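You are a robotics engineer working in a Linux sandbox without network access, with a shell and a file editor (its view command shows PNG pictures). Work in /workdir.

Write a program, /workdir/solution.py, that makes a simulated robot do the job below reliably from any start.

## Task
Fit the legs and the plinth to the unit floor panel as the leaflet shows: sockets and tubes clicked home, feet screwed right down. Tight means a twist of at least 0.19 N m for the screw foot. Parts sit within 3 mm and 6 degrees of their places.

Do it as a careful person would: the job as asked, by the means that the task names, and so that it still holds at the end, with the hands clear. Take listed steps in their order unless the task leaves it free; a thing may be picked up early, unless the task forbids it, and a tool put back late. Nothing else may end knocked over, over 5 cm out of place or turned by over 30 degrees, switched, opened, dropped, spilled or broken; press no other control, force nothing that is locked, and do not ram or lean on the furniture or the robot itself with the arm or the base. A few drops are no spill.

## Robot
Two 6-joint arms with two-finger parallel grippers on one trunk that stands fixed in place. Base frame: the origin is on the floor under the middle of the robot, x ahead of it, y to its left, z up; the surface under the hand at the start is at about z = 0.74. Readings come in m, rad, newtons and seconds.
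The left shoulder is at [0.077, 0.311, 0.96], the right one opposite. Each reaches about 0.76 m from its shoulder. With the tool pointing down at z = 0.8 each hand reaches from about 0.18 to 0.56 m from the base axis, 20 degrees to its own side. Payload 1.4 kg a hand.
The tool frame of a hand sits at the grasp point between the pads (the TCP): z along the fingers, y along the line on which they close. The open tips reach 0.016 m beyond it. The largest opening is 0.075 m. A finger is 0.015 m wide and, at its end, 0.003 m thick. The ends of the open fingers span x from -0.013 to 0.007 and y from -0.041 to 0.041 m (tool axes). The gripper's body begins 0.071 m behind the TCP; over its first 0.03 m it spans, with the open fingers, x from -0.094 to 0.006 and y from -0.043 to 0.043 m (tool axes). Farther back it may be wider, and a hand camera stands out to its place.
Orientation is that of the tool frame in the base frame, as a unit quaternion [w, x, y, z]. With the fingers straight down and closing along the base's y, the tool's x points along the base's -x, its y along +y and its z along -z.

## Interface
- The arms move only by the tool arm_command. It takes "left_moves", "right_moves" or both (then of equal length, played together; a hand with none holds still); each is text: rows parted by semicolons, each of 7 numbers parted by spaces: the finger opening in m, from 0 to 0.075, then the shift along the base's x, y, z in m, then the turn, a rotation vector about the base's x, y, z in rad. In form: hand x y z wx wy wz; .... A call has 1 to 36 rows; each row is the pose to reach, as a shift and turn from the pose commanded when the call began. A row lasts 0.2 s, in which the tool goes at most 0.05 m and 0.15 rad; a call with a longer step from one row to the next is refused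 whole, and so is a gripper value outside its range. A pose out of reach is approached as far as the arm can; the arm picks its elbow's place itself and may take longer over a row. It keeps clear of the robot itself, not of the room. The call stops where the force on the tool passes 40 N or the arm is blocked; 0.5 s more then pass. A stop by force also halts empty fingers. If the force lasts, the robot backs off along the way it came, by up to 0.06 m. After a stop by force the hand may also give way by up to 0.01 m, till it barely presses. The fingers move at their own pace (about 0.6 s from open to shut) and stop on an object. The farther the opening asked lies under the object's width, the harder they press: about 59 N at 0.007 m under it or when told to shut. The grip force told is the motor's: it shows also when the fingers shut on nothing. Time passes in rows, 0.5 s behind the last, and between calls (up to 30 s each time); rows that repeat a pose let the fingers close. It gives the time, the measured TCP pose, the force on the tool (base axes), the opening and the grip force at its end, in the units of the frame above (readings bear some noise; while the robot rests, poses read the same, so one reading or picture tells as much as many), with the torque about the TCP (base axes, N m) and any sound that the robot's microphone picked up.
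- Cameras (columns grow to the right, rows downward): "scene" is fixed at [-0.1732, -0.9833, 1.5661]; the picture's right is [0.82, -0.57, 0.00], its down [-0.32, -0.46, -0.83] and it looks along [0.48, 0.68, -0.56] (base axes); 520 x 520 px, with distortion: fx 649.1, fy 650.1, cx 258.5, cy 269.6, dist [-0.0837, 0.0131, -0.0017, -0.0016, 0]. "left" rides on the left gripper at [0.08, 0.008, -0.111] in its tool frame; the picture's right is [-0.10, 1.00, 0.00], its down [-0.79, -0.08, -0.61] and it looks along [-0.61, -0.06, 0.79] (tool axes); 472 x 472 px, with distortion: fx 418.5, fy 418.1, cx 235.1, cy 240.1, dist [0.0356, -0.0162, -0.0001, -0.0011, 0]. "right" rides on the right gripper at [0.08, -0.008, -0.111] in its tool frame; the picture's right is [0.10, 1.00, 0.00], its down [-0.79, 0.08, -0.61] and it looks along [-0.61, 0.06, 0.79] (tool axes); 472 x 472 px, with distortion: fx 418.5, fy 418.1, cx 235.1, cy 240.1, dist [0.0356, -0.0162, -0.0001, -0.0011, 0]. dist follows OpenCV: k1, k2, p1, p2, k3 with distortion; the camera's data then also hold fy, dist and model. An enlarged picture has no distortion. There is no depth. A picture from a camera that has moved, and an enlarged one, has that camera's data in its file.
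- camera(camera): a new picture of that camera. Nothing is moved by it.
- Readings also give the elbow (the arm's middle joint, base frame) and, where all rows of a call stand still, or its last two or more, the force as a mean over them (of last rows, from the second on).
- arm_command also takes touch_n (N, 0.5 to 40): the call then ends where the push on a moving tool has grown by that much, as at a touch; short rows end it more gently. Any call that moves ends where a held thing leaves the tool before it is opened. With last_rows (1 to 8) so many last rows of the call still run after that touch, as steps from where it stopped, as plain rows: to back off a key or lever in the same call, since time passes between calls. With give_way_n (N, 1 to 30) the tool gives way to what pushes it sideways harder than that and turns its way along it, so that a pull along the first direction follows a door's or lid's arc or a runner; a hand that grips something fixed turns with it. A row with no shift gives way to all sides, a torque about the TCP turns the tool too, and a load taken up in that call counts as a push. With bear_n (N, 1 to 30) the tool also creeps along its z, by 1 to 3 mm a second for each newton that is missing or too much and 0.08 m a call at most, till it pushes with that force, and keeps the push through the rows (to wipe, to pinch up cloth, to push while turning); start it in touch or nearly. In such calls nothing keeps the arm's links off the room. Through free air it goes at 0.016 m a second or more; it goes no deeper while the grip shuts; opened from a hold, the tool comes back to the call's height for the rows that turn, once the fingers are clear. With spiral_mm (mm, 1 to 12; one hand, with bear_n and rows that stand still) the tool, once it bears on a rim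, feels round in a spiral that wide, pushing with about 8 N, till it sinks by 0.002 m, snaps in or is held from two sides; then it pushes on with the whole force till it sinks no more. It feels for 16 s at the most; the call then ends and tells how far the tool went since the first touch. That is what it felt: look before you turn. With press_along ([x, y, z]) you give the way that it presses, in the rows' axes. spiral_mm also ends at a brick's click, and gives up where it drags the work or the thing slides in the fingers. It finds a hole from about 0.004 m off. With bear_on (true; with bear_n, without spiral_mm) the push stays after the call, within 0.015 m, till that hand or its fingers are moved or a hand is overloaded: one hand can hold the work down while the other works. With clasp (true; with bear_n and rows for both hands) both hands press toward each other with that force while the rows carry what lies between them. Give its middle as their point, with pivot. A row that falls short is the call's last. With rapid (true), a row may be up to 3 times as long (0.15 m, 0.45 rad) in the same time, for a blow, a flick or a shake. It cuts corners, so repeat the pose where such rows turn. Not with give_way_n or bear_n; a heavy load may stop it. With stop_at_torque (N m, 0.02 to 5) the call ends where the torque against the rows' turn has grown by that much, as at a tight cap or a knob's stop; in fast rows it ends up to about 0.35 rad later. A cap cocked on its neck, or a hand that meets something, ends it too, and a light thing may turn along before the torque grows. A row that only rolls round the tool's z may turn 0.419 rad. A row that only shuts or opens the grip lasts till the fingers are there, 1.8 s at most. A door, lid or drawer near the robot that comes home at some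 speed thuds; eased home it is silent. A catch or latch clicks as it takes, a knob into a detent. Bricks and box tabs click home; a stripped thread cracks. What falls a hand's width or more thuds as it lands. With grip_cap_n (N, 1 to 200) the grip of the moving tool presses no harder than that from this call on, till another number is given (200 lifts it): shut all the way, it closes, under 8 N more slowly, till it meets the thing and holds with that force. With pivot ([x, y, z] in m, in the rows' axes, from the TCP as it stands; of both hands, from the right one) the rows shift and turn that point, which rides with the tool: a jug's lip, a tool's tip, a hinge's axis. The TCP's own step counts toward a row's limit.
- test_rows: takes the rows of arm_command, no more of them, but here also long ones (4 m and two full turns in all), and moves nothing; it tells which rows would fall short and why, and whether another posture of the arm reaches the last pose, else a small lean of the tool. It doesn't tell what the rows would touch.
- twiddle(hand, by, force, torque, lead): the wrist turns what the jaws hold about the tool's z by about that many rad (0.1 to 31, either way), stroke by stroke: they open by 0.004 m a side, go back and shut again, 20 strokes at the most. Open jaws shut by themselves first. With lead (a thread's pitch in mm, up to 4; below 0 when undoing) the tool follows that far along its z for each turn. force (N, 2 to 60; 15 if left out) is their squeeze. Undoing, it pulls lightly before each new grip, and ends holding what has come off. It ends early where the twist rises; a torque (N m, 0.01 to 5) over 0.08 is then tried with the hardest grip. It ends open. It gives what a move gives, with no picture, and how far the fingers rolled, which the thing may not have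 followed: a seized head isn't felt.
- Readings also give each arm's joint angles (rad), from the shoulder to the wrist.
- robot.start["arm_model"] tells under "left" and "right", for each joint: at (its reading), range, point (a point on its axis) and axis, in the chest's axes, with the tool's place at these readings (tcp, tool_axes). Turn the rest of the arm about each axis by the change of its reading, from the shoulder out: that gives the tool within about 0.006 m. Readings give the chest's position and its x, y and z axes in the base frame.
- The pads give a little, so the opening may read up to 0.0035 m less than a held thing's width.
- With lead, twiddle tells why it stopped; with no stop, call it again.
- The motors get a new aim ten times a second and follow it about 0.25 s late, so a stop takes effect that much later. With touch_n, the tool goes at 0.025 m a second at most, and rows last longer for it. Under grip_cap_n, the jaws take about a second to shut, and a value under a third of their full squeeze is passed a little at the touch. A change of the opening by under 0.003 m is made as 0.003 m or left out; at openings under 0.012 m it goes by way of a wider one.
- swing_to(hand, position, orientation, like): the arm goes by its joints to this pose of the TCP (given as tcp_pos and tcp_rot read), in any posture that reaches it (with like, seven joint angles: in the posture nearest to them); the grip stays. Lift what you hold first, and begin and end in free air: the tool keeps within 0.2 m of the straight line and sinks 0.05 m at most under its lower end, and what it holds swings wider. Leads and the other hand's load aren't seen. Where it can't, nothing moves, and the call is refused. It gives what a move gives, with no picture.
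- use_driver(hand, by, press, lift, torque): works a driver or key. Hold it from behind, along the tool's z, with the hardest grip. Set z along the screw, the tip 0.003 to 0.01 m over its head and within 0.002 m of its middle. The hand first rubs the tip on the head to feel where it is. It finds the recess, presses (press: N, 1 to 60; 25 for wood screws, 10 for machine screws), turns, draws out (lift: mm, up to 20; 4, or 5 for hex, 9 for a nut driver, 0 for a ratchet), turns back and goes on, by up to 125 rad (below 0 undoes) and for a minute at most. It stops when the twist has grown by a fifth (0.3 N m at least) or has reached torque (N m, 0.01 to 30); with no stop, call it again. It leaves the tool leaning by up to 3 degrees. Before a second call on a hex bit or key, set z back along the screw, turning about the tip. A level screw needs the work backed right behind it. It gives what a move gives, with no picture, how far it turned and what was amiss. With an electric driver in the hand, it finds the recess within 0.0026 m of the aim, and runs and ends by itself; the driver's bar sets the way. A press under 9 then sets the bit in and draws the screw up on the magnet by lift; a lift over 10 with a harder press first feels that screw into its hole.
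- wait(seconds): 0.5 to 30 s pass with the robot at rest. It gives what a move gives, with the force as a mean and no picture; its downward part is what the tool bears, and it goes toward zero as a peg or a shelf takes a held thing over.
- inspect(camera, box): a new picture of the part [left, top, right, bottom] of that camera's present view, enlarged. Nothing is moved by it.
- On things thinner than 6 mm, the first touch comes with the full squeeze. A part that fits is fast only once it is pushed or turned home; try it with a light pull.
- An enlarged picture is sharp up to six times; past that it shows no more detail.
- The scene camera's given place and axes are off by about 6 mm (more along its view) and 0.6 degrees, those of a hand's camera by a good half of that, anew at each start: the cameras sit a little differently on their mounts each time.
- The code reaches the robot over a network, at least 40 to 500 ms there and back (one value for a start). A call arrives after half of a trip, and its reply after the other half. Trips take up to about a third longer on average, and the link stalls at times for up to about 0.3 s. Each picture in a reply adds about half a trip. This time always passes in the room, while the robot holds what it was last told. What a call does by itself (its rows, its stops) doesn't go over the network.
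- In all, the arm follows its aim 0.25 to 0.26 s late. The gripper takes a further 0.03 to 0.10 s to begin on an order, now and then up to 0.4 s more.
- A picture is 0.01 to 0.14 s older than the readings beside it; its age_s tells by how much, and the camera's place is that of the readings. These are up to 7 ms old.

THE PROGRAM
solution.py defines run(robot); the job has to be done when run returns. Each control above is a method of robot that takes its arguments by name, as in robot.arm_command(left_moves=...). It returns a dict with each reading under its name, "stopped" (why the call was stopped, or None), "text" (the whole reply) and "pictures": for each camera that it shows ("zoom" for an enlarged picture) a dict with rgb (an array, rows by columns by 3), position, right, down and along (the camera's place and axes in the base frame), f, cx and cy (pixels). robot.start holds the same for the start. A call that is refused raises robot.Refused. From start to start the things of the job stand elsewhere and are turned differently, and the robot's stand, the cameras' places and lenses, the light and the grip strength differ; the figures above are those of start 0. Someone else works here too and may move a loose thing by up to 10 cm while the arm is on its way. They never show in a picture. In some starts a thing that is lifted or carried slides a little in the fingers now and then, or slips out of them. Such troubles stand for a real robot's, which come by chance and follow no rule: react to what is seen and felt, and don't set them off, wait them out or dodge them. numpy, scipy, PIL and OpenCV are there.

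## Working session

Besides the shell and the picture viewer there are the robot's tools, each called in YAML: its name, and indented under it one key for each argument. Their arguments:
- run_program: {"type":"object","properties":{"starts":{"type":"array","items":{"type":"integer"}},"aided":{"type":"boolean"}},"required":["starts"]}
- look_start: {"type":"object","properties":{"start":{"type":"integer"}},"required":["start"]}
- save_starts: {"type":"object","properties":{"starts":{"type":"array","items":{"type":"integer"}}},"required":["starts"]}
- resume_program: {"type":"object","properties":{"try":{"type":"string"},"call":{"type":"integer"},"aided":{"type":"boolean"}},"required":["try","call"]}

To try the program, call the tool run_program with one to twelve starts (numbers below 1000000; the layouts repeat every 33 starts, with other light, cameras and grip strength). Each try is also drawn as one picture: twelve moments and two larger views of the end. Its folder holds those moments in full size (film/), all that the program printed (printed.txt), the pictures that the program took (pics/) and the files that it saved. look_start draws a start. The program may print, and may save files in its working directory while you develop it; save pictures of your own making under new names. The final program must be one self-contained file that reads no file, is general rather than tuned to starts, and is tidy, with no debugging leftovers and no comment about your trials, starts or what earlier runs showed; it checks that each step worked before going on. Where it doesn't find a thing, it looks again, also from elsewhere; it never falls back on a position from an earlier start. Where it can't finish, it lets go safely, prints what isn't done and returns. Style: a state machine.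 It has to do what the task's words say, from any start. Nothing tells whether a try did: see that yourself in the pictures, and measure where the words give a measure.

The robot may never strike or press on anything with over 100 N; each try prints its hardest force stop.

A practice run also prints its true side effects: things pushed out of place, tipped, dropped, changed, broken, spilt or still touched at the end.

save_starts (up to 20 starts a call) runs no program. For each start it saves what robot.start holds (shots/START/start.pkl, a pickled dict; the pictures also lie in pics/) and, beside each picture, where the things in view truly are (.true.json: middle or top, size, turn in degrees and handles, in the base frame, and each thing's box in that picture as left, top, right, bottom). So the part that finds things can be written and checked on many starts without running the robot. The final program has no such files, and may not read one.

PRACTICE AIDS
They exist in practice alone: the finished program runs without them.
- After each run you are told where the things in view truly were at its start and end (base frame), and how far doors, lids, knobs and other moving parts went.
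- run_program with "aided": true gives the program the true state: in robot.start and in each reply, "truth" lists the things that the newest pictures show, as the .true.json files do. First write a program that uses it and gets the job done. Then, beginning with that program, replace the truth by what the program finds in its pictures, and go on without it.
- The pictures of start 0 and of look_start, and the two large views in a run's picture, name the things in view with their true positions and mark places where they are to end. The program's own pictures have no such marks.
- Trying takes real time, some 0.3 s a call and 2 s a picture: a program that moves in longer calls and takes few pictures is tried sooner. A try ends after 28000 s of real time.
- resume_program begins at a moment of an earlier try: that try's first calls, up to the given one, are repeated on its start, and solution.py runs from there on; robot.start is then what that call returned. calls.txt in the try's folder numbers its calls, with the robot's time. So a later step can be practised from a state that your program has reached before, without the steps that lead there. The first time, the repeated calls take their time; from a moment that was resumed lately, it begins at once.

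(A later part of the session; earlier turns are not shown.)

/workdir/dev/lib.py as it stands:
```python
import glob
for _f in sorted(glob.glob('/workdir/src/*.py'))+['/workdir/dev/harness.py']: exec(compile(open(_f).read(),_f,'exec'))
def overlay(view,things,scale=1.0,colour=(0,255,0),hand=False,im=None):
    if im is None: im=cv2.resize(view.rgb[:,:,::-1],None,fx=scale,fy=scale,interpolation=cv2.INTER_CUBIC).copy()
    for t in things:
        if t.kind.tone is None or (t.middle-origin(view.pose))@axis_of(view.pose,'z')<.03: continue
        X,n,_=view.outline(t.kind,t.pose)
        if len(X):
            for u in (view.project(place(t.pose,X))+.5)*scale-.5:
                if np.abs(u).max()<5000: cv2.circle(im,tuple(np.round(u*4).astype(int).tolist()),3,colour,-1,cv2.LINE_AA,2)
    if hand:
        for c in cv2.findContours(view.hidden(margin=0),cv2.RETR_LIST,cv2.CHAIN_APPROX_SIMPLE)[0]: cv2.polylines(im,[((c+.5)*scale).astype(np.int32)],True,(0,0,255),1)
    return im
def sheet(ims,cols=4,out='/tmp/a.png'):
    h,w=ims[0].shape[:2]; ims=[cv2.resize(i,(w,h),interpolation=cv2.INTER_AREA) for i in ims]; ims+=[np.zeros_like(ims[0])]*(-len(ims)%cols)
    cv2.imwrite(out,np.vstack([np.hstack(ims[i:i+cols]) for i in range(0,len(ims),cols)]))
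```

run_program:
  starts: [31,64,97,130,163,114,147,36,69]
  aided: true

```text
start 31: the program ran to its end; ended at 420 s after 171 calls; force stops 0; side effects: leg plinth is still touched; picture: runs/056_start31/film.png
truly, at the start (base frame, m): unit floor panel middle [0.549, -0.106, 0.749], turned -90.0 degrees; plinth clip middle [0.389, 0.01, 0.748], turned 164.0 degrees; plinth clip middle [0.408, -0.586, 0.748], turned -81.0 degrees; short navy plinth middle [0.738, -0.044, 0.805], turned -84.0 degrees; leg socket middle [0.555, 0.328, 0.758], turned 135.0 degrees; leg tube middle [0.376, 0.139, 0.756], turned 84.0 degrees; screw foot middle [0.422, 0.331, 0.76], turned 54.0 degrees; leg socket middle [0.524, -0.313, 0.768], turned -97.0 degrees; leg tube middle [0.379, -0.302, 0.756], turned -14.0 degrees; screw foot middle [0.75, -0.411, 0.76], turned -62.0 degrees; leg tube middle [0.395, 0.199, 0.79], turned -76.0 degrees; screw foot middle [0.698, 0.209, 0.76], turned -162.0 degrees; leg socket middle [0.513, -0.4, 0.768], turned -97.0 degrees; leg tube middle [0.389, -0.436, 0.756], turned -82.0 degrees; screw foot middle [0.372, -0.198, 0.76], turned 154.0 degrees; leg parts holder middle [0.562, -0.362, 0.751], turned -97.0 degrees
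truly, at the end (base frame, m): unit floor panel middle [0.549, -0.106, 0.749], turned -90.0 degrees; plinth clip middle [0.389, 0.01, 0.748], turned 164.0 degrees; plinth clip middle [0.408, -0.586, 0.748], turned -81.0 degrees; short navy plinth middle [0.664, -0.11, 0.844], turned -91.0 degrees; leg socket middle [0.555, 0.328, 0.758], turned 135.0 degrees; leg tube middle [0.376, 0.139, 0.756], turned 84.0 degrees; screw foot middle [0.422, 0.331, 0.76], turned 54.0 degrees; leg socket middle [0.524, -0.313, 0.768], turned -97.0 degrees; leg tube middle [0.379, -0.302, 0.756], turned -14.0 degrees; screw foot middle [0.75, -0.411, 0.76], turned -62.0 degrees; leg socket middle [0.484, 0.101, 0.759], turned -59.0 degrees; leg tube middle [0.395, 0.199, 0.79], turned -76.0 degrees; screw foot middle [0.698, 0.209, 0.76], turned -162.0 degrees; leg socket middle [0.513, -0.4, 0.768], turned -97.0 degrees; leg tube middle [0.389, -0.436, 0.756], turned -82.0 degrees; screw foot middle [0.372, -0.198, 0.76], turned 154.0 degrees

start 64: the program ran to its end; ended at 374 s after 173 calls; force stops 0; side effects: leg plinth is still touched; picture: runs/056_start64/film.png
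truly, at the start (base frame, m): unit floor panel middle [0.549, -0.106, 0.749], turned -90.0 degrees; plinth clip middle [0.389, 0.01, 0.748], turned 164.0 degrees; plinth clip middle [0.408, -0.586, 0.748], turned -81.0 degrees; short navy plinth middle [0.738, -0.044, 0.805], turned -84.0 degrees; leg socket middle [0.555, 0.328, 0.758], turned 135.0 degrees; leg tube middle [0.376, 0.139, 0.756], turned 84.0 degrees; screw foot middle [0.422, 0.331, 0.76], turned 54.0 degrees; leg socket middle [0.524, -0.313, 0.768], turned -97.0 degrees; leg tube middle [0.379, -0.302, 0.756], turned -14.0 degrees; screw foot middle [0.75, -0.411, 0.76], turned -62.0 degrees; leg socket middle [0.484, 0.101, 0.759], turned -59.0 degrees; leg tube middle [0.395, 0.199, 0.79], turned -76.0 degrees; screw foot middle [0.698, 0.209, 0.76], turned -162.0 degrees; leg socket middle [0.513, -0.4, 0.768], turned -97.0 degrees; leg tube middle [0.389, -0.436, 0.756], turned -82.0 degrees; screw foot middle [0.372, -0.198, 0.76], turned 154.0 degrees
truly, at the end (base frame, m): unit floor panel middle [0.549, -0.106, 0.749], turned -90.0 degrees; plinth clip middle [0.389, 0.01, 0.748], turned 164.0 degrees; plinth clip middle [0.408, -0.586, 0.748], turned -81.0 degrees; short navy plinth middle [0.658, -0.108, 0.843], turned -90.0 degrees; leg socket middle [0.555, 0.328, 0.758], turned 135.0 degrees; screw foot middle [0.422, 0.331, 0.76], turned 54.0 degrees; leg socket middle [0.524, -0.313, 0.768], turned -97.0 degrees; leg tube middle [0.379, -0.302, 0.756], turned -14.0 degrees; screw foot middle [0.698, 0.209, 0.76], turned -162.0 degrees; leg socket middle [0.513, -0.4, 0.768], turned -97.0 degrees; leg tube middle [0.389, -0.436, 0.756], turned -82.0 degrees; screw foot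 middle [0.372, -0.198, 0.76], turned 154.0 degrees; plinth holder middle [0.712, -0.053, 0.754], turned -81.0 degrees; leg parts holder middle [0.584, 0.145, 0.751], turned -92.0 degrees; leg parts holder middle [0.562, -0.362, 0.751], turned -97.0 degrees; plinth leaflet middle [0.929, -0.07, 0.873], turned -92.0 degrees

start 97: the program ran to its end; ended at 330 s after 166 calls; force stops 0; side effects: none; picture: runs/056_start97/film.png
truly, at the start (base frame, m): unit floor panel middle [0.549, -0.106, 0.749], turned -90.0 degrees; plinth clip middle [0.389, 0.01, 0.748], turned 164.0 degrees; plinth clip middle [0.408, -0.586, 0.748], turned -81.0 degrees; short navy plinth middle [0.738, -0.044, 0.805], turned -84.0 degrees; leg socket middle [0.555, 0.328, 0.758], turned 135.0 degrees; leg tube middle [0.376, 0.139, 0.756], turned 84.0 degrees; screw foot middle [0.422, 0.331, 0.76], turned 54.0 degrees; leg socket middle [0.524, -0.313, 0.768], turned -97.0 degrees; leg tube middle [0.379, -0.302, 0.756], turned -14.0 degrees; screw foot middle [0.75, -0.411, 0.76], turned -62.0 degrees; leg socket middle [0.484, 0.101, 0.759], turned -59.0 degrees; leg tube middle [0.395, 0.199, 0.79], turned -76.0 degrees; screw foot middle [0.698, 0.209, 0.76], turned -162.0 degrees; leg socket middle [0.513, -0.4, 0.768], turned -97.0 degrees; leg tube middle [0.389, -0.436, 0.756], turned -82.0 degrees; screw foot middle [0.372, -0.198, 0.76], turned 154.0 degrees
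truly, at the end (base frame, m): unit floor panel middle [0.549, -0.106, 0.749], turned -90.0 degrees; plinth clip middle [0.389, 0.01, 0.748], turned 164.0 degrees; plinth clip middle [0.408, -0.586, 0.748], turned -81.0 degrees; short navy plinth middle [0.715, -0.078, 0.783], turned -61.0 degrees; screw foot middle [0.422, 0.331, 0.76], turned 54.0 degrees; leg socket middle [0.524, -0.313, 0.768], turned -97.0 degrees; leg tube middle [0.379, -0.302, 0.756], turned -14.0 degrees; screw foot middle [0.75, -0.411, 0.76], turned -62.0 degrees; leg socket middle [0.484, 0.101, 0.759], turned -59.0 degrees; leg tube middle [0.395, 0.199, 0.79], turned -76.0 degrees; screw foot middle [0.698, 0.209, 0.76], turned -162.0 degrees; leg socket middle [0.513, -0.4, 0.768], turned -97.0 degrees; leg tube middle [0.389, -0.436, 0.756], turned -82.0 degrees; screw foot middle [0.372, -0.198, 0.76], turned 154.0 degrees; leg parts holder middle [0.562, -0.362, 0.751], turned -97.0 degrees; leg parts holder middle [0.584, 0.145, 0.751], turned -92.0 degrees
^^^^^^^^^^^^^^^^^^^^^^^^^^^^^^^^^^^^^^^^^^^^^^^^^^^^^^^^^^^^^^^^^^^^^^^^^^^^^^^^
  File "solution.py", line 2244, in settle
    self.go(pose)
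    ~~~~~~~^^^^^^
  File "solution.py", line 2233, in go
    self.rig.move({arm: arm.solve(path @ blend(before[arm], grip, shares))[0] for arm, grip in self.grips.items()})
    ~~~~~~~~~~~~~^^^^^^^^^^^^^^^^^^^^^^^^^^^^^^^^^^^^^^^^^^^^^^^^^^^^^^^^^^^^^^^^^^^^^^^^^^^^^^^^^^^^^^^^^^^^^^^^^^
  File "solution.py", line 1273, in move
    raise Setback(f"a part slipped out of the {arm.name} hand", where)
<run_path>.Setback: a part slipped out of the right hand

start 130: the program ran to its end; ended at 393 s after 177 calls; force stops 0; side effects: leg plinth is still touched; picture: runs/056_start130/film.png
truly, at the start (base frame, m): unit floor panel middle [0.549, -0.106, 0.749], turned -90.0 degrees; plinth clip middle [0.389, 0.01, 0.748], turned 164.0 degrees; plinth clip middle [0.408, -0.586, 0.748], turned -81.0 degrees; short navy plinth middle [0.738, -0.044, 0.805], turned -84.0 degrees; leg socket middle [0.555, 0.328, 0.758], turned 135.0 degrees; leg tube middle [0.376, 0.139, 0.756], turned 84.0 degrees; leg socket middle [0.524, -0.313, 0.768], turned -97.0 degrees; leg tube middle [0.379, -0.302, 0.756], turned -14.0 degrees; screw foot middle [0.75, -0.411, 0.76], turned -62.0 degrees; leg socket middle [0.484, 0.101, 0.759], turned -59.0 degrees; leg tube middle [0.395, 0.199, 0.79], turned -76.0 degrees; screw foot middle [0.698, 0.209, 0.76], turned -162.0 degrees; leg socket middle [0.513, -0.4, 0.768], turned -97.0 degrees; leg tube middle [0.389, -0.436, 0.756], turned -82.0 degrees; screw foot middle [0.372, -0.198, 0.76], turned 154.0 degrees; leg parts holder middle [0.584, 0.145, 0.751], turned -92.0 degrees
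truly, at the end (base frame, m): unit floor panel middle [0.549, -0.106, 0.749], turned -90.0 degrees; plinth clip middle [0.389, 0.01, 0.748], turned 164.0 degrees; plinth clip middle [0.408, -0.586, 0.748], turned -81.0 degrees; short navy plinth middle [0.659, -0.111, 0.843], turned -90.0 degrees; leg socket middle [0.555, 0.328, 0.758], turned 135.0 degrees; leg tube middle [0.376, 0.139, 0.756], turned 84.0 degrees; screw foot middle [0.422, 0.331, 0.76], turned 54.0 degrees; leg socket middle [0.524, -0.313, 0.768], turned -97.0 degrees; leg tube middle [0.379, -0.302, 0.756], turned -14.0 degrees; screw foot middle [0.75, -0.411, 0.76], turned -62.0 degrees; leg socket middle [0.484, 0.101, 0.759], turned -59.0 degrees; leg tube middle [0.395, 0.199, 0.79], turned -76.0 degrees; screw foot middle [0.698, 0.209, 0.76], turned -162.0 degrees; leg socket middle [0.513, -0.4, 0.768], turned -97.0 degrees; leg tube middle [0.389, -0.436, 0.756], turned -82.0 degrees; screw foot middle [0.372, -0.198, 0.76], turned 154.0 degrees

start 163: the program ran to its end; ended at 352 s after 177 calls; force stops 0; side effects: leg plinth is still touched; picture: runs/056_start163/film.png
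truly, at the start (base frame, m): unit floor panel middle [0.549, -0.106, 0.749], turned -90.0 degrees; plinth clip middle [0.389, 0.01, 0.748], turned 164.0 degrees; plinth clip middle [0.408, -0.586, 0.748], turned -81.0 degrees; short navy plinth middle [0.738, -0.044, 0.805], turned -84.0 degrees; leg socket middle [0.555, 0.328, 0.758], turned 135.0 degrees; leg tube middle [0.376, 0.139, 0.756], turned 84.0 degrees; screw foot middle [0.422, 0.331, 0.76], turned 54.0 degrees; leg socket middle [0.524, -0.313, 0.768], turned -97.0 degrees; leg tube middle [0.379, -0.302, 0.756], turned -14.0 degrees; screw foot middle [0.75, -0.411, 0.76], turned -62.0 degrees; leg socket middle [0.484, 0.101, 0.759], turned -59.0 degrees; leg tube middle [0.395, 0.199, 0.79], turned -76.0 degrees; screw foot middle [0.698, 0.209, 0.76], turned -162.0 degrees; leg socket middle [0.513, -0.4, 0.768], turned -97.0 degrees; leg tube middle [0.389, -0.436, 0.756], turned -82.0 degrees; screw foot middle [0.372, -0.198, 0.76], turned 154.0 degrees
truly, at the end (base frame, m): unit floor panel middle [0.549, -0.106, 0.749], turned -90.0 degrees; plinth clip middle [0.389, 0.01, 0.748], turned 164.0 degrees; plinth clip middle [0.408, -0.586, 0.748], turned -81.0 degrees; short navy plinth middle [0.669, -0.114, 0.845], turned -92.0 degrees; leg socket middle [0.555, 0.328, 0.758], turned 135.0 degrees; leg tube middle [0.376, 0.139, 0.756], turned 84.0 degrees; screw foot middle [0.422, 0.331, 0.76], turned 54.0 degrees; leg socket middle [0.524, -0.313, 0.768], turned -97.0 degrees; leg tube middle [0.379, -0.302, 0.756], turned -14.0 degrees; screw foot middle [0.75, -0.411, 0.76], turned -62.0 degrees; leg socket middle [0.484, 0.101, 0.759], turned -59.0 degrees; leg tube middle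 [0.395, 0.199, 0.79], turned -76.0 degrees; screw foot middle [0.698, 0.209, 0.76], turned -162.0 degrees; leg socket middle [0.513, -0.4, 0.768], turned -97.0 degrees; leg tube middle [0.389, -0.436, 0.756], turned -82.0 degrees; screw foot middle [0.372, -0.198, 0.76], turned 154.0 degrees

start 114: the program ran to its end; ended at 350 s after 156 calls; force stops 0; side effects: none; picture: runs/056_start114/film.png
truly, at the start (base frame, m): unit floor panel middle [0.495, -0.1, 0.749], turned -90.0 degrees; plinth clip middle [0.39, 0.401, 0.748], turned 53.0 degrees; plinth clip middle [0.47, -0.524, 0.748], turned 94.0 degrees; short navy plinth middle [0.758, -0.09, 0.8], turned -86.0 degrees; leg socket middle [0.502, 0.291, 0.758], turned 89.0 degrees; leg tube middle [0.352, 0.111, 0.756], turned 38.0 degrees; screw foot middle [0.605, 0.321, 0.76], turned -165.0 degrees; leg socket middle [0.48, -0.321, 0.768], turned -90.0 degrees; leg tube middle [0.323, -0.166, 0.756], turned 83.0 degrees; screw foot middle [0.386, -0.442, 0.76], turned -84.0 degrees; leg tube middle [0.41, 0.251, 0.756], turned 71.0 degrees; screw foot middle [0.675, 0.151, 0.76], turned 148.0 degrees; leg socket middle [0.48, -0.409, 0.768], turned -90.0 degrees; leg tube middle [0.34, -0.333, 0.756], turned 120.0 degrees; screw foot middle [0.681, -0.418, 0.76], turned 61.0 degrees; leg parts holder middle [0.524, -0.365, 0.751], turned -90.0 degrees
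truly, at the end (base frame, m): unit floor panel middle [0.495, -0.1, 0.749], turned -90.0 degrees; plinth clip middle [0.39, 0.401, 0.748], turned 53.0 degrees; plinth clip middle [0.47, -0.524, 0.748], turned 94.0 degrees; short navy plinth middle [0.741, -0.071, 0.801], turned -108.0 degrees; leg socket middle [0.502, 0.291, 0.758], turned 89.0 degrees; leg tube middle [0.352, 0.111, 0.756], turned 38.0 degrees; screw foot middle [0.605, 0.321, 0.76], turned -165.0 degrees; leg socket middle [0.48, -0.321, 0.768], turned -90.0 degrees; leg tube middle [0.323, -0.166, 0.756], turned 83.0 degrees; screw foot middle [0.386, -0.442, 0.76], turned -84.0 degrees; leg socket middle [0.427, 0.11, 0.759], turned 4.0 degrees; leg tube middle [0.41, 0.251, 0.756], turned 71.0 degrees; screw foot middle [0.675, 0.151, 0.76], turned 148.0 degrees; leg socket middle [0.48, -0.409, 0.768], turned -90.0 degrees; leg tube middle [0.34, -0.333, 0.756], turned 120.0 degrees; screw foot middle [0.681, -0.418, 0.76], turned 61.0 degrees
take_plinth: the plinth cannot be brought to its seat

start 147: the program ran to its end; ended at 359 s after 178 calls; force stops 0; side effects: leg plinth is still touched; picture: runs/056_start147/film.png
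truly, at the start (base frame, m): unit floor panel middle [0.495, -0.1, 0.749], turned -90.0 degrees; plinth clip middle [0.39, 0.401, 0.748], turned 53.0 degrees; plinth clip middle [0.47, -0.524, 0.748], turned 94.0 degrees; short navy plinth middle [0.758, -0.09, 0.8], turned -86.0 degrees; leg socket middle [0.502, 0.291, 0.758], turned 89.0 degrees; leg tube middle [0.352, 0.111, 0.756], turned 38.0 degrees; screw foot middle [0.605, 0.321, 0.76], turned -165.0 degrees; leg socket middle [0.48, -0.321, 0.768], turned -90.0 degrees; leg tube middle [0.323, -0.166, 0.756], turned 83.0 degrees; screw foot middle [0.386, -0.442, 0.76], turned -84.0 degrees; leg tube middle [0.41, 0.251, 0.756], turned 71.0 degrees; screw foot middle [0.675, 0.151, 0.76], turned 148.0 degrees; leg socket middle [0.48, -0.409, 0.768], turned -90.0 degrees; leg tube middle [0.34, -0.333, 0.756], turned 120.0 degrees; screw foot middle [0.681, -0.418, 0.76], turned 61.0 degrees; leg parts holder middle [0.524, -0.365, 0.751], turned -90.0 degrees
truly, at the end (base frame, m): unit floor panel middle [0.495, -0.1, 0.749], turned -90.0 degrees; plinth clip middle [0.39, 0.401, 0.748], turned 53.0 degrees; plinth clip middle [0.47, -0.524, 0.748], turned 94.0 degrees; short navy plinth middle [0.606, -0.099, 0.849], turned -90.0 degrees; leg socket middle [0.502, 0.291, 0.758], turned 89.0 degrees; screw foot middle [0.605, 0.321, 0.76], turned -165.0 degrees; leg socket middle [0.48, -0.321, 0.768], turned -90.0 degrees; leg tube middle [0.323, -0.166, 0.756], turned 83.0 degrees; screw foot middle [0.386, -0.442, 0.76], turned -84.0 degrees; leg tube middle [0.41, 0.251, 0.756], turned 71.0 degrees; leg socket middle [0.48, -0.409, 0.768], turned -90.0 degrees; leg tube middle [0.34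, -0.333, 0.756], turned 120.0 degrees; screw foot middle [0.681, -0.418, 0.76], turned 61.0 degrees; leg parts holder middle [0.525, 0.165, 0.751], turned -90.0 degrees; leg parts holder middle [0.524, -0.365, 0.751], turned -90.0 degrees; plinth holder middle [0.674, -0.101, 0.754], turned -87.0 degrees

start 36: the program ran to its end; ended at 427 s after 176 calls; force stops 0; side effects: leg plinth is still touched; picture: runs/056_start36/film.png
truly, at the start (base frame, m): unit floor panel middle [0.424, -0.099, 0.749], turned -93.0 degrees; plinth clip middle [0.325, 0.371, 0.748], turned -79.0 degrees; plinth clip middle [0.357, -0.484, 0.748], turned 1.0 degrees; short navy plinth middle [0.652, -0.041, 0.805], turned -69.0 degrees; leg socket middle [0.431, 0.209, 0.768], turned -90.0 degrees; leg tube middle [0.319, 0.116, 0.756], turned 125.0 degrees; screw foot middle [0.55, 0.286, 0.76], turned -179.0 degrees; leg socket middle [0.431, -0.321, 0.768], turned -90.0 degrees; leg tube middle [0.308, -0.317, 0.756], turned 141.0 degrees; screw foot middle [0.615, -0.498, 0.76], turned 36.0 degrees; leg socket middle [0.431, 0.121, 0.768], turned -90.0 degrees; leg tube middle [0.318, 0.227, 0.756], turned 140.0 degrees; screw foot middle [0.413, 0.325, 0.76], turned 82.0 degrees; leg tube middle [0.324, -0.371, 0.756], turned 147.0 degrees; screw foot middle [0.673, -0.356, 0.76], turned -62.0 degrees; leg parts holder middle [0.475, 0.165, 0.751], turned -90.0 degrees
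truly, at the end (base frame, m): unit floor panel middle [0.424, -0.099, 0.749], turned -93.0 degrees; plinth clip middle [0.325, 0.371, 0.748], turned -79.0 degrees; plinth clip middle [0.357, -0.484, 0.748], turned 1.0 degrees; short navy plinth middle [0.536, -0.102, 0.847], turned -93.0 degrees; leg socket middle [0.431, 0.209, 0.768], turned -90.0 degrees; leg tube middle [0.319, 0.116, 0.756], turned 125.0 degrees; screw foot middle [0.55, 0.286, 0.76], turned -179.0 degrees; leg socket middle [0.431, -0.321, 0.768], turned -90.0 degrees; leg tube middle [0.308, -0.317, 0.756], turned 141.0 degrees; screw foot middle [0.615, -0.498, 0.76], turned 36.0 degrees; leg socket middle [0.431, 0.121, 0.768], turned -90.0 degrees; leg tube middle [0.318, 0.227, 0.756], turned 140.0 degrees; screw foot middle [0.413, 0.325, 0.76], turned 82.0 degrees; leg socket middle [0.454, -0.488, 0.758], turned 88.0 degrees; leg tube middle [0.324, -0.371, 0.756], turned 147.0 degrees; screw foot middle [0.673, -0.356, 0.76], turned -62.0 degrees

start 69: the program ran to its end; ended at 358 s after 179 calls; force stops 0; side effects: leg plinth is still touched; picture: runs/056_start69/film.png
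truly, at the start (base frame, m): unit floor panel middle [0.424, -0.099, 0.749], turned -93.0 degrees; plinth clip middle [0.325, 0.371, 0.748], turned -79.0 degrees; plinth clip middle [0.357, -0.484, 0.748], turned 1.0 degrees; short navy plinth middle [0.652, -0.041, 0.805], turned -69.0 degrees; leg socket middle [0.431, 0.209, 0.768], turned -90.0 degrees; leg tube middle [0.319, 0.116, 0.756], turned 125.0 degrees; screw foot middle [0.55, 0.286, 0.76], turned -179.0 degrees; leg socket middle [0.431, -0.321, 0.768], turned -90.0 degrees; leg tube middle [0.308, -0.317, 0.756], turned 141.0 degrees; screw foot middle [0.615, -0.498, 0.76], turned 36.0 degrees; leg socket middle [0.431, 0.121, 0.768], turned -90.0 degrees; leg tube middle [0.318, 0.227, 0.756], turned 140.0 degrees; screw foot middle [0.413, 0.325, 0.76], turned 82.0 degrees; leg socket middle [0.454, -0.488, 0.758], turned 88.0 degrees; leg tube middle [0.324, -0.371, 0.756], turned 147.0 degrees; screw foot middle [0.673, -0.356, 0.76], turned -62.0 degrees
truly, at the end (base frame, m): unit floor panel middle [0.424, -0.099, 0.749], turned -93.0 degrees; plinth clip middle [0.325, 0.371, 0.748], turned -79.0 degrees; plinth clip middle [0.357, -0.484, 0.748], turned 1.0 degrees; short navy plinth middle [0.537, -0.1, 0.849], turned -92.0 degrees; leg socket middle [0.431, 0.209, 0.768], turned -90.0 degrees; leg tube middle [0.319, 0.116, 0.756], turned 125.0 degrees; screw foot middle [0.55, 0.286, 0.76], turned -179.0 degrees; leg socket middle [0.431, -0.321, 0.768], turned -90.0 degrees; leg tube middle [0.308, -0.317, 0.756], turned 141.0 degrees; screw foot middle [0.615, -0.498, 0.76], turned 36.0 degrees; leg socket middle [0.431, 0.121, 0.768], turned -90.0 degrees; leg tube middle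 [0.318, 0.227, 0.756], turned 140.0 degrees; screw foot middle [0.413, 0.325, 0.76], turned 82.0 degrees; leg socket middle [0.454, -0.488, 0.758], turned 88.0 degrees; leg tube middle [0.324, -0.371, 0.756], turned 147.0 degrees; screw foot middle [0.673, -0.356, 0.76], turned -62.0 degrees
```

```bash
cd /workdir; for s in 97 114; do echo == $s; sed -n '/CARRY/,/SETBACK/p' runs/056_start$s/trace.txt | grep -v 'board\|relocate' | sed 's/blind...//g; s/array//g' | cut -c1-140 | head -32; done; python3 dev/bite.py 056_start97 152 166 | cut -c1-200; for s in 31 163; do grep -h 'carried\|settle\|GRIPS' runs/056_start$s/trace.txt| sed 's/array//g' | cut -c1-140; done
```

```text
== 97
[118 214s] CARRY right x0.14 h0.100 t72 m50>50  | left x-0.14 h0.100 t72 m35>35  cost 10.3 z0.75 rest
[129 254s]   shut [(0.044, 0.0426, ([  3.,  -3.,  -2.,  -2.,   1., -19.])), (0.0288, 0.0312, ([ -2.,  -3.,   0.,   5.,   3., -17.]))]
[130 256s]   clasped [(0.0442, ([  3.,  -2.,   2.,  -3.,  -2., -18.])), (0.0288, ([ -2.,  -3.,   1.,   4.,   1., -19.]))]
[131 260s]   slid [(0.0372, 0.0351, 51, 51), (0.0286, 0.0, 33, 34)] [  1.  -3.  -2. -29.  -3.   6.]
[132 260s]   slid? [-1.  1. -2. 20.  4. 55.] 150 0.6300 near 103 0.4300
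[143 284s]   find_panel 2 [-1.5  0.8  0.   0.   0.   3.4] [np.float64(0.89), np.float64(0.8)]
[145 288s] CARRY right x0.13 h0.100 t72 m55>30  | left x-0.15 h0.086 t68 m25>25  cost 9.6 z0.81 final
[154 312s]   shut [(0.0497, 0.0483, ([  3.,   0.,   2.,  -8., -12., -11.])), (0.0266, 0.026, ([ 2., -2.,  4., -6., -8., -2.]))]
[155 314s]   clasped [(0.0495, ([  3.,   1.,   3.,  -7., -14.,  -9.])), (0.0266, ([ 2., -2.,  3., -6., -7., -4.]))]
[157 315s]   TRUE short navy plinth [-4.6  1.6 -0.8] yaw 15 tilt 0 panel [0.549, -0.106] -90.0000
[159 320s]   carried [0.0433, 0.0253] [  0.  -7.   3. -44. -13.  32.]
[160 322s]   carried [0.0361, 0.026] [ -2.  -4.  -2. -25.   2.  23.]
[161 324s]   carried [0.0319, 0.026] [ -0. -10.   4. -57. -10.  32.]
[162 326s]   ! arm_command stopped in row 6 (right hand): the held thing left the tool; the commanded pose is now the measured one | stopped
[162 326s]   carried [0.0275, 0.026] [ -3. -10.  -2. -29.  15.  45.]
[164 326s] RESULT hang_plinth
[165 328s]   ! arm_command stopped in row 1 (left hand): the held thing left the tool; the commanded pose is now the measured one | stopped 
[165 328s]   settle [ -4.3  -3.6   6.  -45.8  16.8  52.4] [0.0207, 0.0158]
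[166 330s] Traceback (most recent call last):
  File "solution.py", line 2777, in dev_run
    try: body(SPY)
         ~~~~^^^^^
  File "solution.py", line 2849, in body
    job.carry.settle(moved(job.carry.goal @ shift(y=0.012), (PIN_DEPTH + HOVER + 0.005) * UP), 0.003)
    ~~~~~~~~~~~~~~~~^^^^^^^^^^^^^^^^^^^^^^^^^^^^^^^^^^^^^^^^^^^^^^^^^^^^^^^^^^^^^^^^^^^^^^^^^^^^^^^^^
  File "solution.py", line 2244, in settle
    self.go(pose)
    ~~~~~~~^^^^^^
  File "solution.py", line 2233, in go
    self.rig.move({arm: arm.solve(path @ blend(before[arm], grip, shares))[0] for arm, grip in self.grips.items()})
    ~~~~~~~~~~~~~^^^^^^^^^^^^^^^^^^^^^^^^^^^^^^^^^^^^^^^^^^^^^^^^^^^^^^^^^^^^^^^^^^^^^^^^^^^^^^^^^^^^^^^^^^^^^^^^^^
  File "solution.py", line 1273, in move
== 114
[119 222s] CARRY right x0.13 h0.100 t72 m55>55  | left x-0.13 h0.113 t72 m55>55  cost 15.6 z0.74 rest
[131 272s]   shut [(0.0492, 0.0483, ([  0.,  -3.,  -3.,  -8.,   8., -21.])), (0.0492, 0.0483, ([ -2.,  11., -10.,  11.,  20.,  12.]))]
[132 273s]   clasped [(0.0495, ([ -2.,   3.,  -9.,  -5.,  21., -10.])), (0.0497, ([ -1.,  -2.,  32., -14., -44., -10.]))]
[133 281s]   slid [(0.0398, 0.0394, 49, 56), (0.0398, 0.0389, 61, 56)] [   8.   -9.  -10. -110.   47. -103.]
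[134 281s]   slid? [  -5.    9.  -26.   70.  -24. -125.] 63 0.5700 near 26 0.1900
[135 281s]   slid? [  16.   13.    6.   82.  -17. -124.] 100 0.5200 near 68 0.4000
[140 291s]   ! arm_command None | left hand out of reach, approached as far as the arm can: row 1 (row 1: joint 3 at its end (1 is at the sh
[141 293s]   ! arm_command stopped in row 3 (left hand): the arm was blocked; the commanded pose is now the measured one | left hand out of 
[142 299s]   ! arm_command stopped in row 23 (left hand): the arm was blocked; the commanded pose is now the measured one | stops so far: 2 
[147 310s]   find_panel 2 [ 2.3  0.5  0.   0.   0.  -6.9] [np.float64(0.95), np.float64(0.88)]
[150 320s] SETBACK take_plinth the plinth cannot be brought to its seat 
152 | r w70.6/70 skew57 near38,3,96 far-21,42,97 gf0.0 | l w47.5/0 skew24 near32,-11,112 far13,33,113 gf0.1 | sep 293 | [0.708, -0.069, 0.805] | 0
153 | r w70.6/0 skew57 near38,3,96 far-21,42,97 gf0.0 | l w47.5/48 skew24 near49,-0,80 far30,43,81 gf0.0 | sep 276 | [0.708, -0.069, 0.805] | 0
154 | r w49.7/48 skew58 near30,6,98 far-12,32,100 gf0.4 | l w26.6/0 skew23 near47,9,85 far36,34,85 gf12.1 | sep 273 | [0.711, -0.069, 0.805] | 1
155 | r w49.5/48 skew57 near34,6,99 far-8,33,100 gf13.9 | l w26.6/0 skew22 near49,7,85 far39,32,86 gf10.8 | sep 267 | [0.711, -0.069, 0.805] | 0
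156 | r w49.5/39 skew57 near34,6,102 far-7,33,102 gf12.9 | l w26.4/0 skew22 near49,8,86 far39,32,87 gf11.3 | sep 267 | [0.711, -0.069, 0.805] | 0
158 | r w48.6/39 skew58 near36,2,109 far-5,28,110 gf8.4 | l w26.2/0 skew21 near48,6,86 far39,31,87 gf9.1 | sep 266 | [0.713, -0.069, 0.861] | 2
159 | r w43.3/39 skew52 near30,5,109 far-5,31,111 gf11.0 | l w25.3/0 skew19 near47,5,81 far39,29,82 gf8.8 | sep 271 | [0.699, -0.08, 0.869] | 3
160 | r w36.1/35 skew46 near23,5,108 far-3,30,108 gf9.7 | l w26.0/0 skew20 near45,7,86 far36,31,86 gf11.9 | sep 276 | [0.685, -0.086, 0.862] | 2
161 | r w31.9/31 skew40 near20,7,112 far-1,31,114 gf8.2 | l w26.0/0 skew20 near44,4,82 far35,29,82 gf11.8 | sep 279 | [0.674, -0.098, 0.867] | 4
162 | r w27.5/28 skew36 near11,8,111 far-5,30,112 gf4.0 | l w26.0/0 skew19 near42,5,90 far34,30,89 gf11.8 | sep 288 | [0.661, -0.106, 0.857] | 2
165 | r w20.7/0 skew63 near23,-117,178 far4,-108,179 gf0.1 | l w15.8/0 skew9 near58,-10,156 far60,6,155 gf0.0 | sep 282 | [0.715, -0.078, 0.783] | 90
166 | r w0.0/0 skew64 near19,-115,178 far19,-115,178 gf0.1 | l w0.9/0 skew14 near65,-2,218 far65,-1,218 gf0.1 | sep 276 | [0.715, -0.078, 0.783] | 90
[163 408s]   carried [0.0336, 0.0262] [ -2.  -7.   1. -24.  -5.  22.]
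[164 410s]   carried [0.0316, 0.0258] [ -3. -11.   0. -62.  -2.  33.]
[165 412s]   carried [0.029, 0.0261] [ -2.  -6.  -1. -10.   0.  22.]
[168 417s]   settle [ 0.6 -1.   2.2 -3.5 -9.8  2.6] [0.0286, 0.026]
[171 417s] GRIPS [(0.0286, ([0.145, 0.008, 0.1  ]), 31), (0.026, ([-0.142, -0.001,  0.094]), 22)]
[162 334s]   carried [0.0425, 0.0281] [  3.  -7.   3. -29. -15.  14.]
[163 336s]   carried [0.0371, 0.028] [  3.  -9.   3. -47. -17.  17.]
[164 337s]   carried [0.0328, 0.0278] [  0.  -7.  -5. -35.  -2.  22.]
[165 339s]   carried [0.0292, 0.0272] [ -2. -10.  -9. -69.   4.  37.]
[168 342s]   carried [0.0254, 0.0271] [ 1. -3.  1.  9. -6.  4.]
[171 345s]   settle [ -0.7  -3.7  -5.3 -62.5   0.1  16.7] [0.0256, 0.0257]
[172 347s]   settle [  0.4   1.7   4.9  66.8 -11.6 -11.5] [0.0254, 0.0258]
[173 348s]   settle [ -3.7  -1.7  -6.9 -63.4  17.4  15.5] [0.0254, 0.0254]
[177 351s] GRIPS [(0.025, ([0.15 , 0.01 , 0.104]), 26), (0.0258, ([-0.147, -0.004,  0.093]), 26)]
```

```bash
cd /workdir; for s in 97 130 64; do echo == $s; sed -n '/CARRY/,/SETBACK/p' runs/053_start$s/trace.txt | grep -v 'board\|relocate\|slid?' | sed 's/blind...//g; s/array//g' | cut -c1-140 | head -12; done; python3 dev/bite.py 053_start97 128 140 | cut -c1-200;python3 dev/bite.py 053_start130 128 140 | cut -c1-200; sed -n 92,200p src/20_arm.py
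```

```text
== 97
[118 214s] CARRY right x0.14 h0.100 t72 m50>30  | left x-0.14 h0.111 t76 m30>30  cost 11.0 z0.80 final
[129 241s]   shut [(0.0429, 0.0426, ([-0.,  1., -3., -3.,  9., -9.])), (0.0286, 0.0285, ([ -2.,  -2.,  -4.,  -2.,   3., -11.]))]
[130 243s]   clasped [(0.0436, ([-1.,  2., -4.,  2., 14., -8.])), (0.0286, ([ -3.,  -2.,  -4.,  -2.,   5., -14.]))]
[132 244s]   TRUE short navy plinth [6.6 4.9 1. ] yaw 7 tilt 0 panel [0.549, -0.106] -90.0000
[134 249s]   carried [(0.0438, 0.0426, 49, 47), (0.0286, 0.0, 26, 29)] [ -6.   6.   0. 119.  21.  14.]
[135 251s]   carried [(0.0427, 0.0418, 46, 44), (0.0284, 0.0, 25, 29)] [-6.  2. -2. 60. 15. 23.]
[136 253s]   carried [(0.0398, 0.0388, 42, 41), (0.0284, 0.0, 25, 29)] [-6. -2. -6. 17. 11. 27.]
[137 254s]   carried [(0.0385, 0.036, 41, 37), (0.0275, 0.0, 23, 29)] [ -9. -10.  -8. -38.  18.  54.]
[140 258s]   carried [(0.0372, 0.036, 40, 39), (0.0273, 0.0, 17, 21)] [-3. -1.  3. 46. -7. 24.]
[141 260s]   ! arm_command stopped in row 5 (left hand): the held thing left the tool; the commanded pose is now the measured one | stopped 
[141 260s] SETBACK take_plinth a part slipped out of the left hand 
== 130
[118 244s] CARRY right x0.14 h0.100 t72 m50>30  | left x-0.14 h0.098 t76 m30>30  cost 10.9 z0.80 final
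[132 279s]   shut [(0.0437, 0.0426, ([  2.,  -1.,   5.,  -8., -10.,  -5.])), (0.0281, 0.0285, ([ -3.,   0.,  -4.,  -5.,  14., -14.]))]
[133 281s]   clasped [(0.0437, ([  1.,   2.,   4.,  -5., -12.,   3.])), (0.0277, ([ -5.,  -3.,  -4.,  -6.,  14., -25.]))]
[135 283s]   TRUE short navy plinth [ -0.3   1.7 -14.1] yaw 11 tilt 4 panel [0.549, -0.106] -90.0000
[136 286s]   ! arm_command stopped in row 7 (right hand): the held thing left the tool; the commanded pose is now the measured one | stopped
[137 288s]   ! arm_command stopped in row 5 (left hand): the held thing left the tool; the commanded pose is now the measured one | stopped 
[137 288s] SETBACK take_plinth a part slipped out of the left hand 
== 64
[118 246s] CARRY right x0.14 h0.100 t72 m50>30  | left x-0.14 h0.098 t76 m30>30  cost 10.9 z0.80 final
[129 275s]   shut [(0.0436, 0.0426, ([ 2.,  0.,  4.,  2., -7.,  4.])), (0.0301, 0.0285, ([-2., -2.,  0., -5., 13., -6.]))]
[130 278s]   clasped [(0.0439, ([  7.,   4.,  39.,   2., -66.,  22.])), (0.0293, ([ -6., -10.,  -3.,  -7.,  30., -24.]))]
[131 279s]   ! arm_command None | right hand out of reach, approached as far as the arm can: row 1 (row 1: the arm is stretched; short by 0.
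[132 279s]   TRUE short navy plinth [ 6.1  9.4 -8.4] yaw 10 tilt 6 panel [0.549, -0.106] -90.0000
[133 281s]   ! arm_command None | right hand out of reach, approached as far as the arm can: row 1 (row 1: the arm is stretched; short by 0.
[134 282s]   ! arm_command None | right hand out of reach, approached as far as the arm can: row 2 (row 2: the arm is stretched; short by 0.
[134 282s]   carried [(0.0452, 0.0411, 54, 46), (0.0277, 0.0, 14, 30)] [  6. -21. -18. -73. -53. 169.]
[137 287s]   ! arm_command stopped in row 2 (left hand): the held thing left the tool; the commanded pose is now the measured one | right ha
[137 287s] SETBACK take_plinth a part slipped out of the left hand 
128 | r w64.9/0 skew51 near33,3,96 far-17,44,96 gf0.1 | l w50.4/50 skew29 near50,-2,108 far26,42,109 gf0.0 | sep 278 | [0.738, -0.044, 0.805] | 0
129 | r w42.9/43 skew52 near28,6,94 far-6,32,94 gf0.1 | l w28.6/0 skew27 near44,5,108 far30,30,109 gf9.6 | sep 277 | [0.741, -0.046, 0.805] | 1
130 | r w43.6/43 skew52 near35,5,93 far1,32,92 gf4.8 | l w28.6/0 skew27 near47,3,109 far34,29,109 gf10.5 | sep 267 | [0.74, -0.047, 0.805] | 0
131 | r w43.6/43 skew52 near35,6,96 far1,33,96 gf5.6 | l w28.6/0 skew27 near48,3,110 far35,29,111 gf10.6 | sep 265 | [0.74, -0.047, 0.805] | 0
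133 | r w43.6/43 skew53 near33,3,89 far-2,29,87 gf5.1 | l w28.4/0 skew24 near53,5,122 far41,31,122 gf8.9 | sep 264 | [0.735, -0.043, 0.842] | 5
134 | r w43.8/43 skew50 near29,7,79 far-5,36,77 gf5.4 | l w28.6/0 skew24 near55,2,125 far44,28,126 gf8.9 | sep 267 | [0.722, -0.057, 0.857] | 6
135 | r w42.7/42 skew47 near30,7,87 far-1,36,86 gf5.8 | l w28.4/0 skew23 near54,5,118 far43,31,118 gf9.2 | sep 265 | [0.707, -0.068, 0.855] | 3
136 | r w39.8/39 skew44 near28,7,95 far0,36,94 gf6.8 | l w28.4/0 skew22 near53,8,111 far43,35,111 gf9.2 | sep 265 | [0.691, -0.079, 0.849] | 1
137 | r w38.5/36 skew43 near29,8,103 far3,36,103 gf7.6 | l w27.5/0 skew19 near52,10,104 far43,36,103 gf7.6 | sep 263 | [0.674, -0.094, 0.846] | 4
140 | r w37.2/36 skew40 near27,7,94 far3,35,94 gf6.8 | l w27.3/0 skew16 near60,1,119 far53,27,120 gf8.5 | sep 258 | [0.672, -0.1, 0.856] | 2
128 | r w64.4/0 skew51 near30,3,96 far-20,44,97 gf0.0 | l w51.1/50 skew29 near53,-4,93 far28,41,94 gf0.0 | sep 279 | [0.738, -0.044, 0.805] | 0
129 | r w64.4/0 skew51 near30,2,96 far-20,43,97 gf0.0 | l w51.1/50 skew29 near52,5,116 far27,49,119 gf0.1 | sep 281 | [0.739, -0.044, 0.805] | 0
130 | r w64.4/0 skew51 near30,3,96 far-20,44,97 gf0.1 | l w51.1/50 skew29 near54,-2,103 far29,43,104 gf0.0 | sep 278 | [0.738, -0.044, 0.805] | 0
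131 | r w64.4/0 skew51 near30,3,96 far-20,44,97 gf0.1 | l w51.1/50 skew29 near49,-3,96 far24,42,97 gf0.0 | sep 283 | [0.738, -0.044, 0.805] | 0
132 | r w43.7/43 skew53 near23,5,102 far-12,31,103 gf0.5 | l w28.1/0 skew27 near41,7,96 far29,33,96 gf9.0 | sep 284 | [0.74, -0.046, 0.805] | 0
133 | r w43.7/43 skew52 near32,5,102 far-2,32,103 gf8.9 | l w27.7/0 skew25 near48,3,96 far37,28,97 gf8.2 | sep 267 | [0.739, -0.047, 0.805] | 0
134 | r w41.7/40 skew54 near32,6,118 far-2,30,119 gf10.1 | l w29.6/0 skew19 near63,3,106 far53,31,106 gf11.4 | sep 253 | [0.734, -0.045, 0.811] | 4
136 | r w39.8/40 skew59 near24,7,124 far-10,27,125 gf0.4 | l w25.4/0 skew12 near68,5,115 far63,30,114 gf1.0 | sep 253 | [0.723, -0.045, 0.809] | 5
137 | r w39.8/40 skew48 near69,2,178 far39,28,179 gf0.1 | l w0.0/0 skew12 near105,6,170 far105,6,170 gf21.3 | sep 168 | [0.712, -0.042, 0.805] | 1
138 | r w39.8/40 skew39 near80,-29,173 far55,1,173 gf0.0 | l w0.0/0 skew21 near80,-12,219 far80,-12,219 gf21.0 | sep 186 | [0.713, -0.042, 0.805] | 0
139 | r w39.8/40 skew56 near57,-101,191 far24,-79,190 gf0.1 | l w0.0/0 skew3 near103,-61,195 far103,-61,195 gf20.9 | sep 187 | [0.713, -0.042, 0.805] | 0
140 | r w39.8/40 skew58 near56,-92,179 far22,-71,178 gf0.0 | l w0.0/0 skew0 near111,-45,176 far111,-45,176 gf21.4 | sep 182 | [0.713, -0.042, 0.805] | 0
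        return np.stack([np.sum(axis_of(link, axis) * (np.cross(origin(links[-1]) - origin(link), push[:3]) + push[3:]), -1)
                         for link, axis in zip(links, "zyyyzx")], -1)

    def bias(self, joints):
        return self.offset + self.flex * self.gravity(joints)

    def band(self, joints):
        return self.stiction * (self.FRICTION + self.LOAD_FRICTION * np.abs(self.gravity(joints)))

    def slack(self, lag):
        return -self.GEAR_PLAY * np.clip(lag, -1, 1)

    def true(self, read, lag):
        strain = self.flex * STIFFNESS * self.band(read) * (lag - np.clip(lag, -1.3, 1.3))
        return read + self.bias(read + self.offset) + self.slack(lag) - strain

    @property
    def joints(self):
        return self.true(self.read, self.lag)

    @property
    def tool(self):
        return self.forward(self.joints)

    @property
    def lag(self):
        return (self.aim - self.read - self.droop) / self.band(self.read)

    @property
    def vagueness(self):
        """How much coarser the tool is placed because the arm is nearly stretched."""
        return 0.003 * np.clip((-0.6 - self.read[2]) / 0.25, 0, 1)

    @property
    def span(self):
        """How far the fingers will be apart."""
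        return self.width if self.load else self.opening

    def aims(self, path):
        """Commands that take the links along a path of true joint angles, and the lag at each."""
        joints = np.vstack([self.joints, path])
        wanted = joints - self.bias(joints)
        lags = [np.clip(self.lag, -1.3, 1.3)]
        for step in np.diff(wanted, axis=0):
            lags.append(np.clip(lags[-1] + step / (0.08 * DEG), np.minimum(lags[-1], -1), np.maximum(lags[-1], 1)))
        lags = np.array(lags)
        aims = wanted - self.slack(lags) + lags * self.band(wanted) + self.droop
        if self.push is not None:
            aims += (1 / STIFFNESS + self.flex) * self.moments(joints, self.push)
        return np.vstack([self.aim, np.clip(aims[1:], LOWEST + 0.004, HIGHEST - 0.004)]), lags

    def observe(self, reply, aim, lag):
        """Takes the readings after a command, and learns from the joints that it dragged through free air.

        After a stop (no aim) the robot commands about the pose it has got to.
        """
        before = self.read
        self.note(reply)
        if aim is None:
            self.aim, self.unsure = self.read, np.full(6, 0.8)
            return
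        self.aim = aim
        dragged = (np.abs(self.read - before) > 0.3 * DEG) & (np.abs(lag) > 0.95) & (self.push is None)
        miss = dragged * (self.lag - np.sign(lag))
        if np.abs(miss).max() > 2.5:
            self.unsure = np.full(6, 0.8)
        self.aim = aim - self.unsure * miss * self.band(self.read)
        miss = (1 - self.unsure) * np.clip(miss, -1, 1)
        self.droop = self.droop + self.DROOP_GAIN * miss * self.band(self.read)
        self.stiction = self.stiction * (1 + 0.05 * miss * np.sign(lag))
        self.unsure = np.maximum(self.unsure / (1 + dragged * self.unsure), 0.04)


def drive(robot, paths, hold=2, **options):
    """Sends arms along paths of true joint angles (of equal length) and returns the last reply."""
    plans = {arm: np.hstack(arm.aims(np.atleast_2d(path))) for arm, path in paths.items()}
    needs = []
    for arm, plan in plans.items():
        tools = arm.forward(plan[:, :6])
        steps = between(tools[:-1], tools[1:])
        needs += [norm(steps[:, :3]) / 0.045, norm(steps[:, 3:]) / 0.135]
    counts = np.max(needs, 0).astype(int) + 1
    ticks = np.concatenate([[0]] + [k + np.arange(1, n + 1) / n for k, n in enumerate(counts)] + [[len(counts)] * hold])
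    plans = {arm: np.array([np.interp(ticks, np.arange(len(plan)), column) for column in plan.T]).T
             for arm, plan in plans.items()}
    for first in range(0, len(ticks) - 1, 36):
        last = min(first + 36, len(ticks) - 1)
        moves = {}
        for arm, plan in plans.items():
            tools = arm.forward(plan[first:last + 1, :6])
            moves[arm.name + "_moves"] = as_rows(arm.opening, between(tools[0], tools[1:]))
        reply = robot.arm_command(**moves, **options)
        if "out of reach" in reply["text"]:
            reply = dict(reply, stopped="out of reach")
        for arm, plan in plans.items():
            arm.observe(reply, None if reply["stopped"] else plan[last, :6], plan[last, 6:])
        if reply["stopped"]:
            break
    return reply


def as_rows(opening, twists):
    return "; ".join(" ".join(f"{value:.5f}" for value in (opening, *twist)) for twist in twists)


def camera_pose(picture):
    pose = shift(*picture["position"])
    pose[:3, :3] = Rotation.from_matrix(np.c_[picture["right"], picture["down"], picture["along"]]).as_matrix()
    return pose
```

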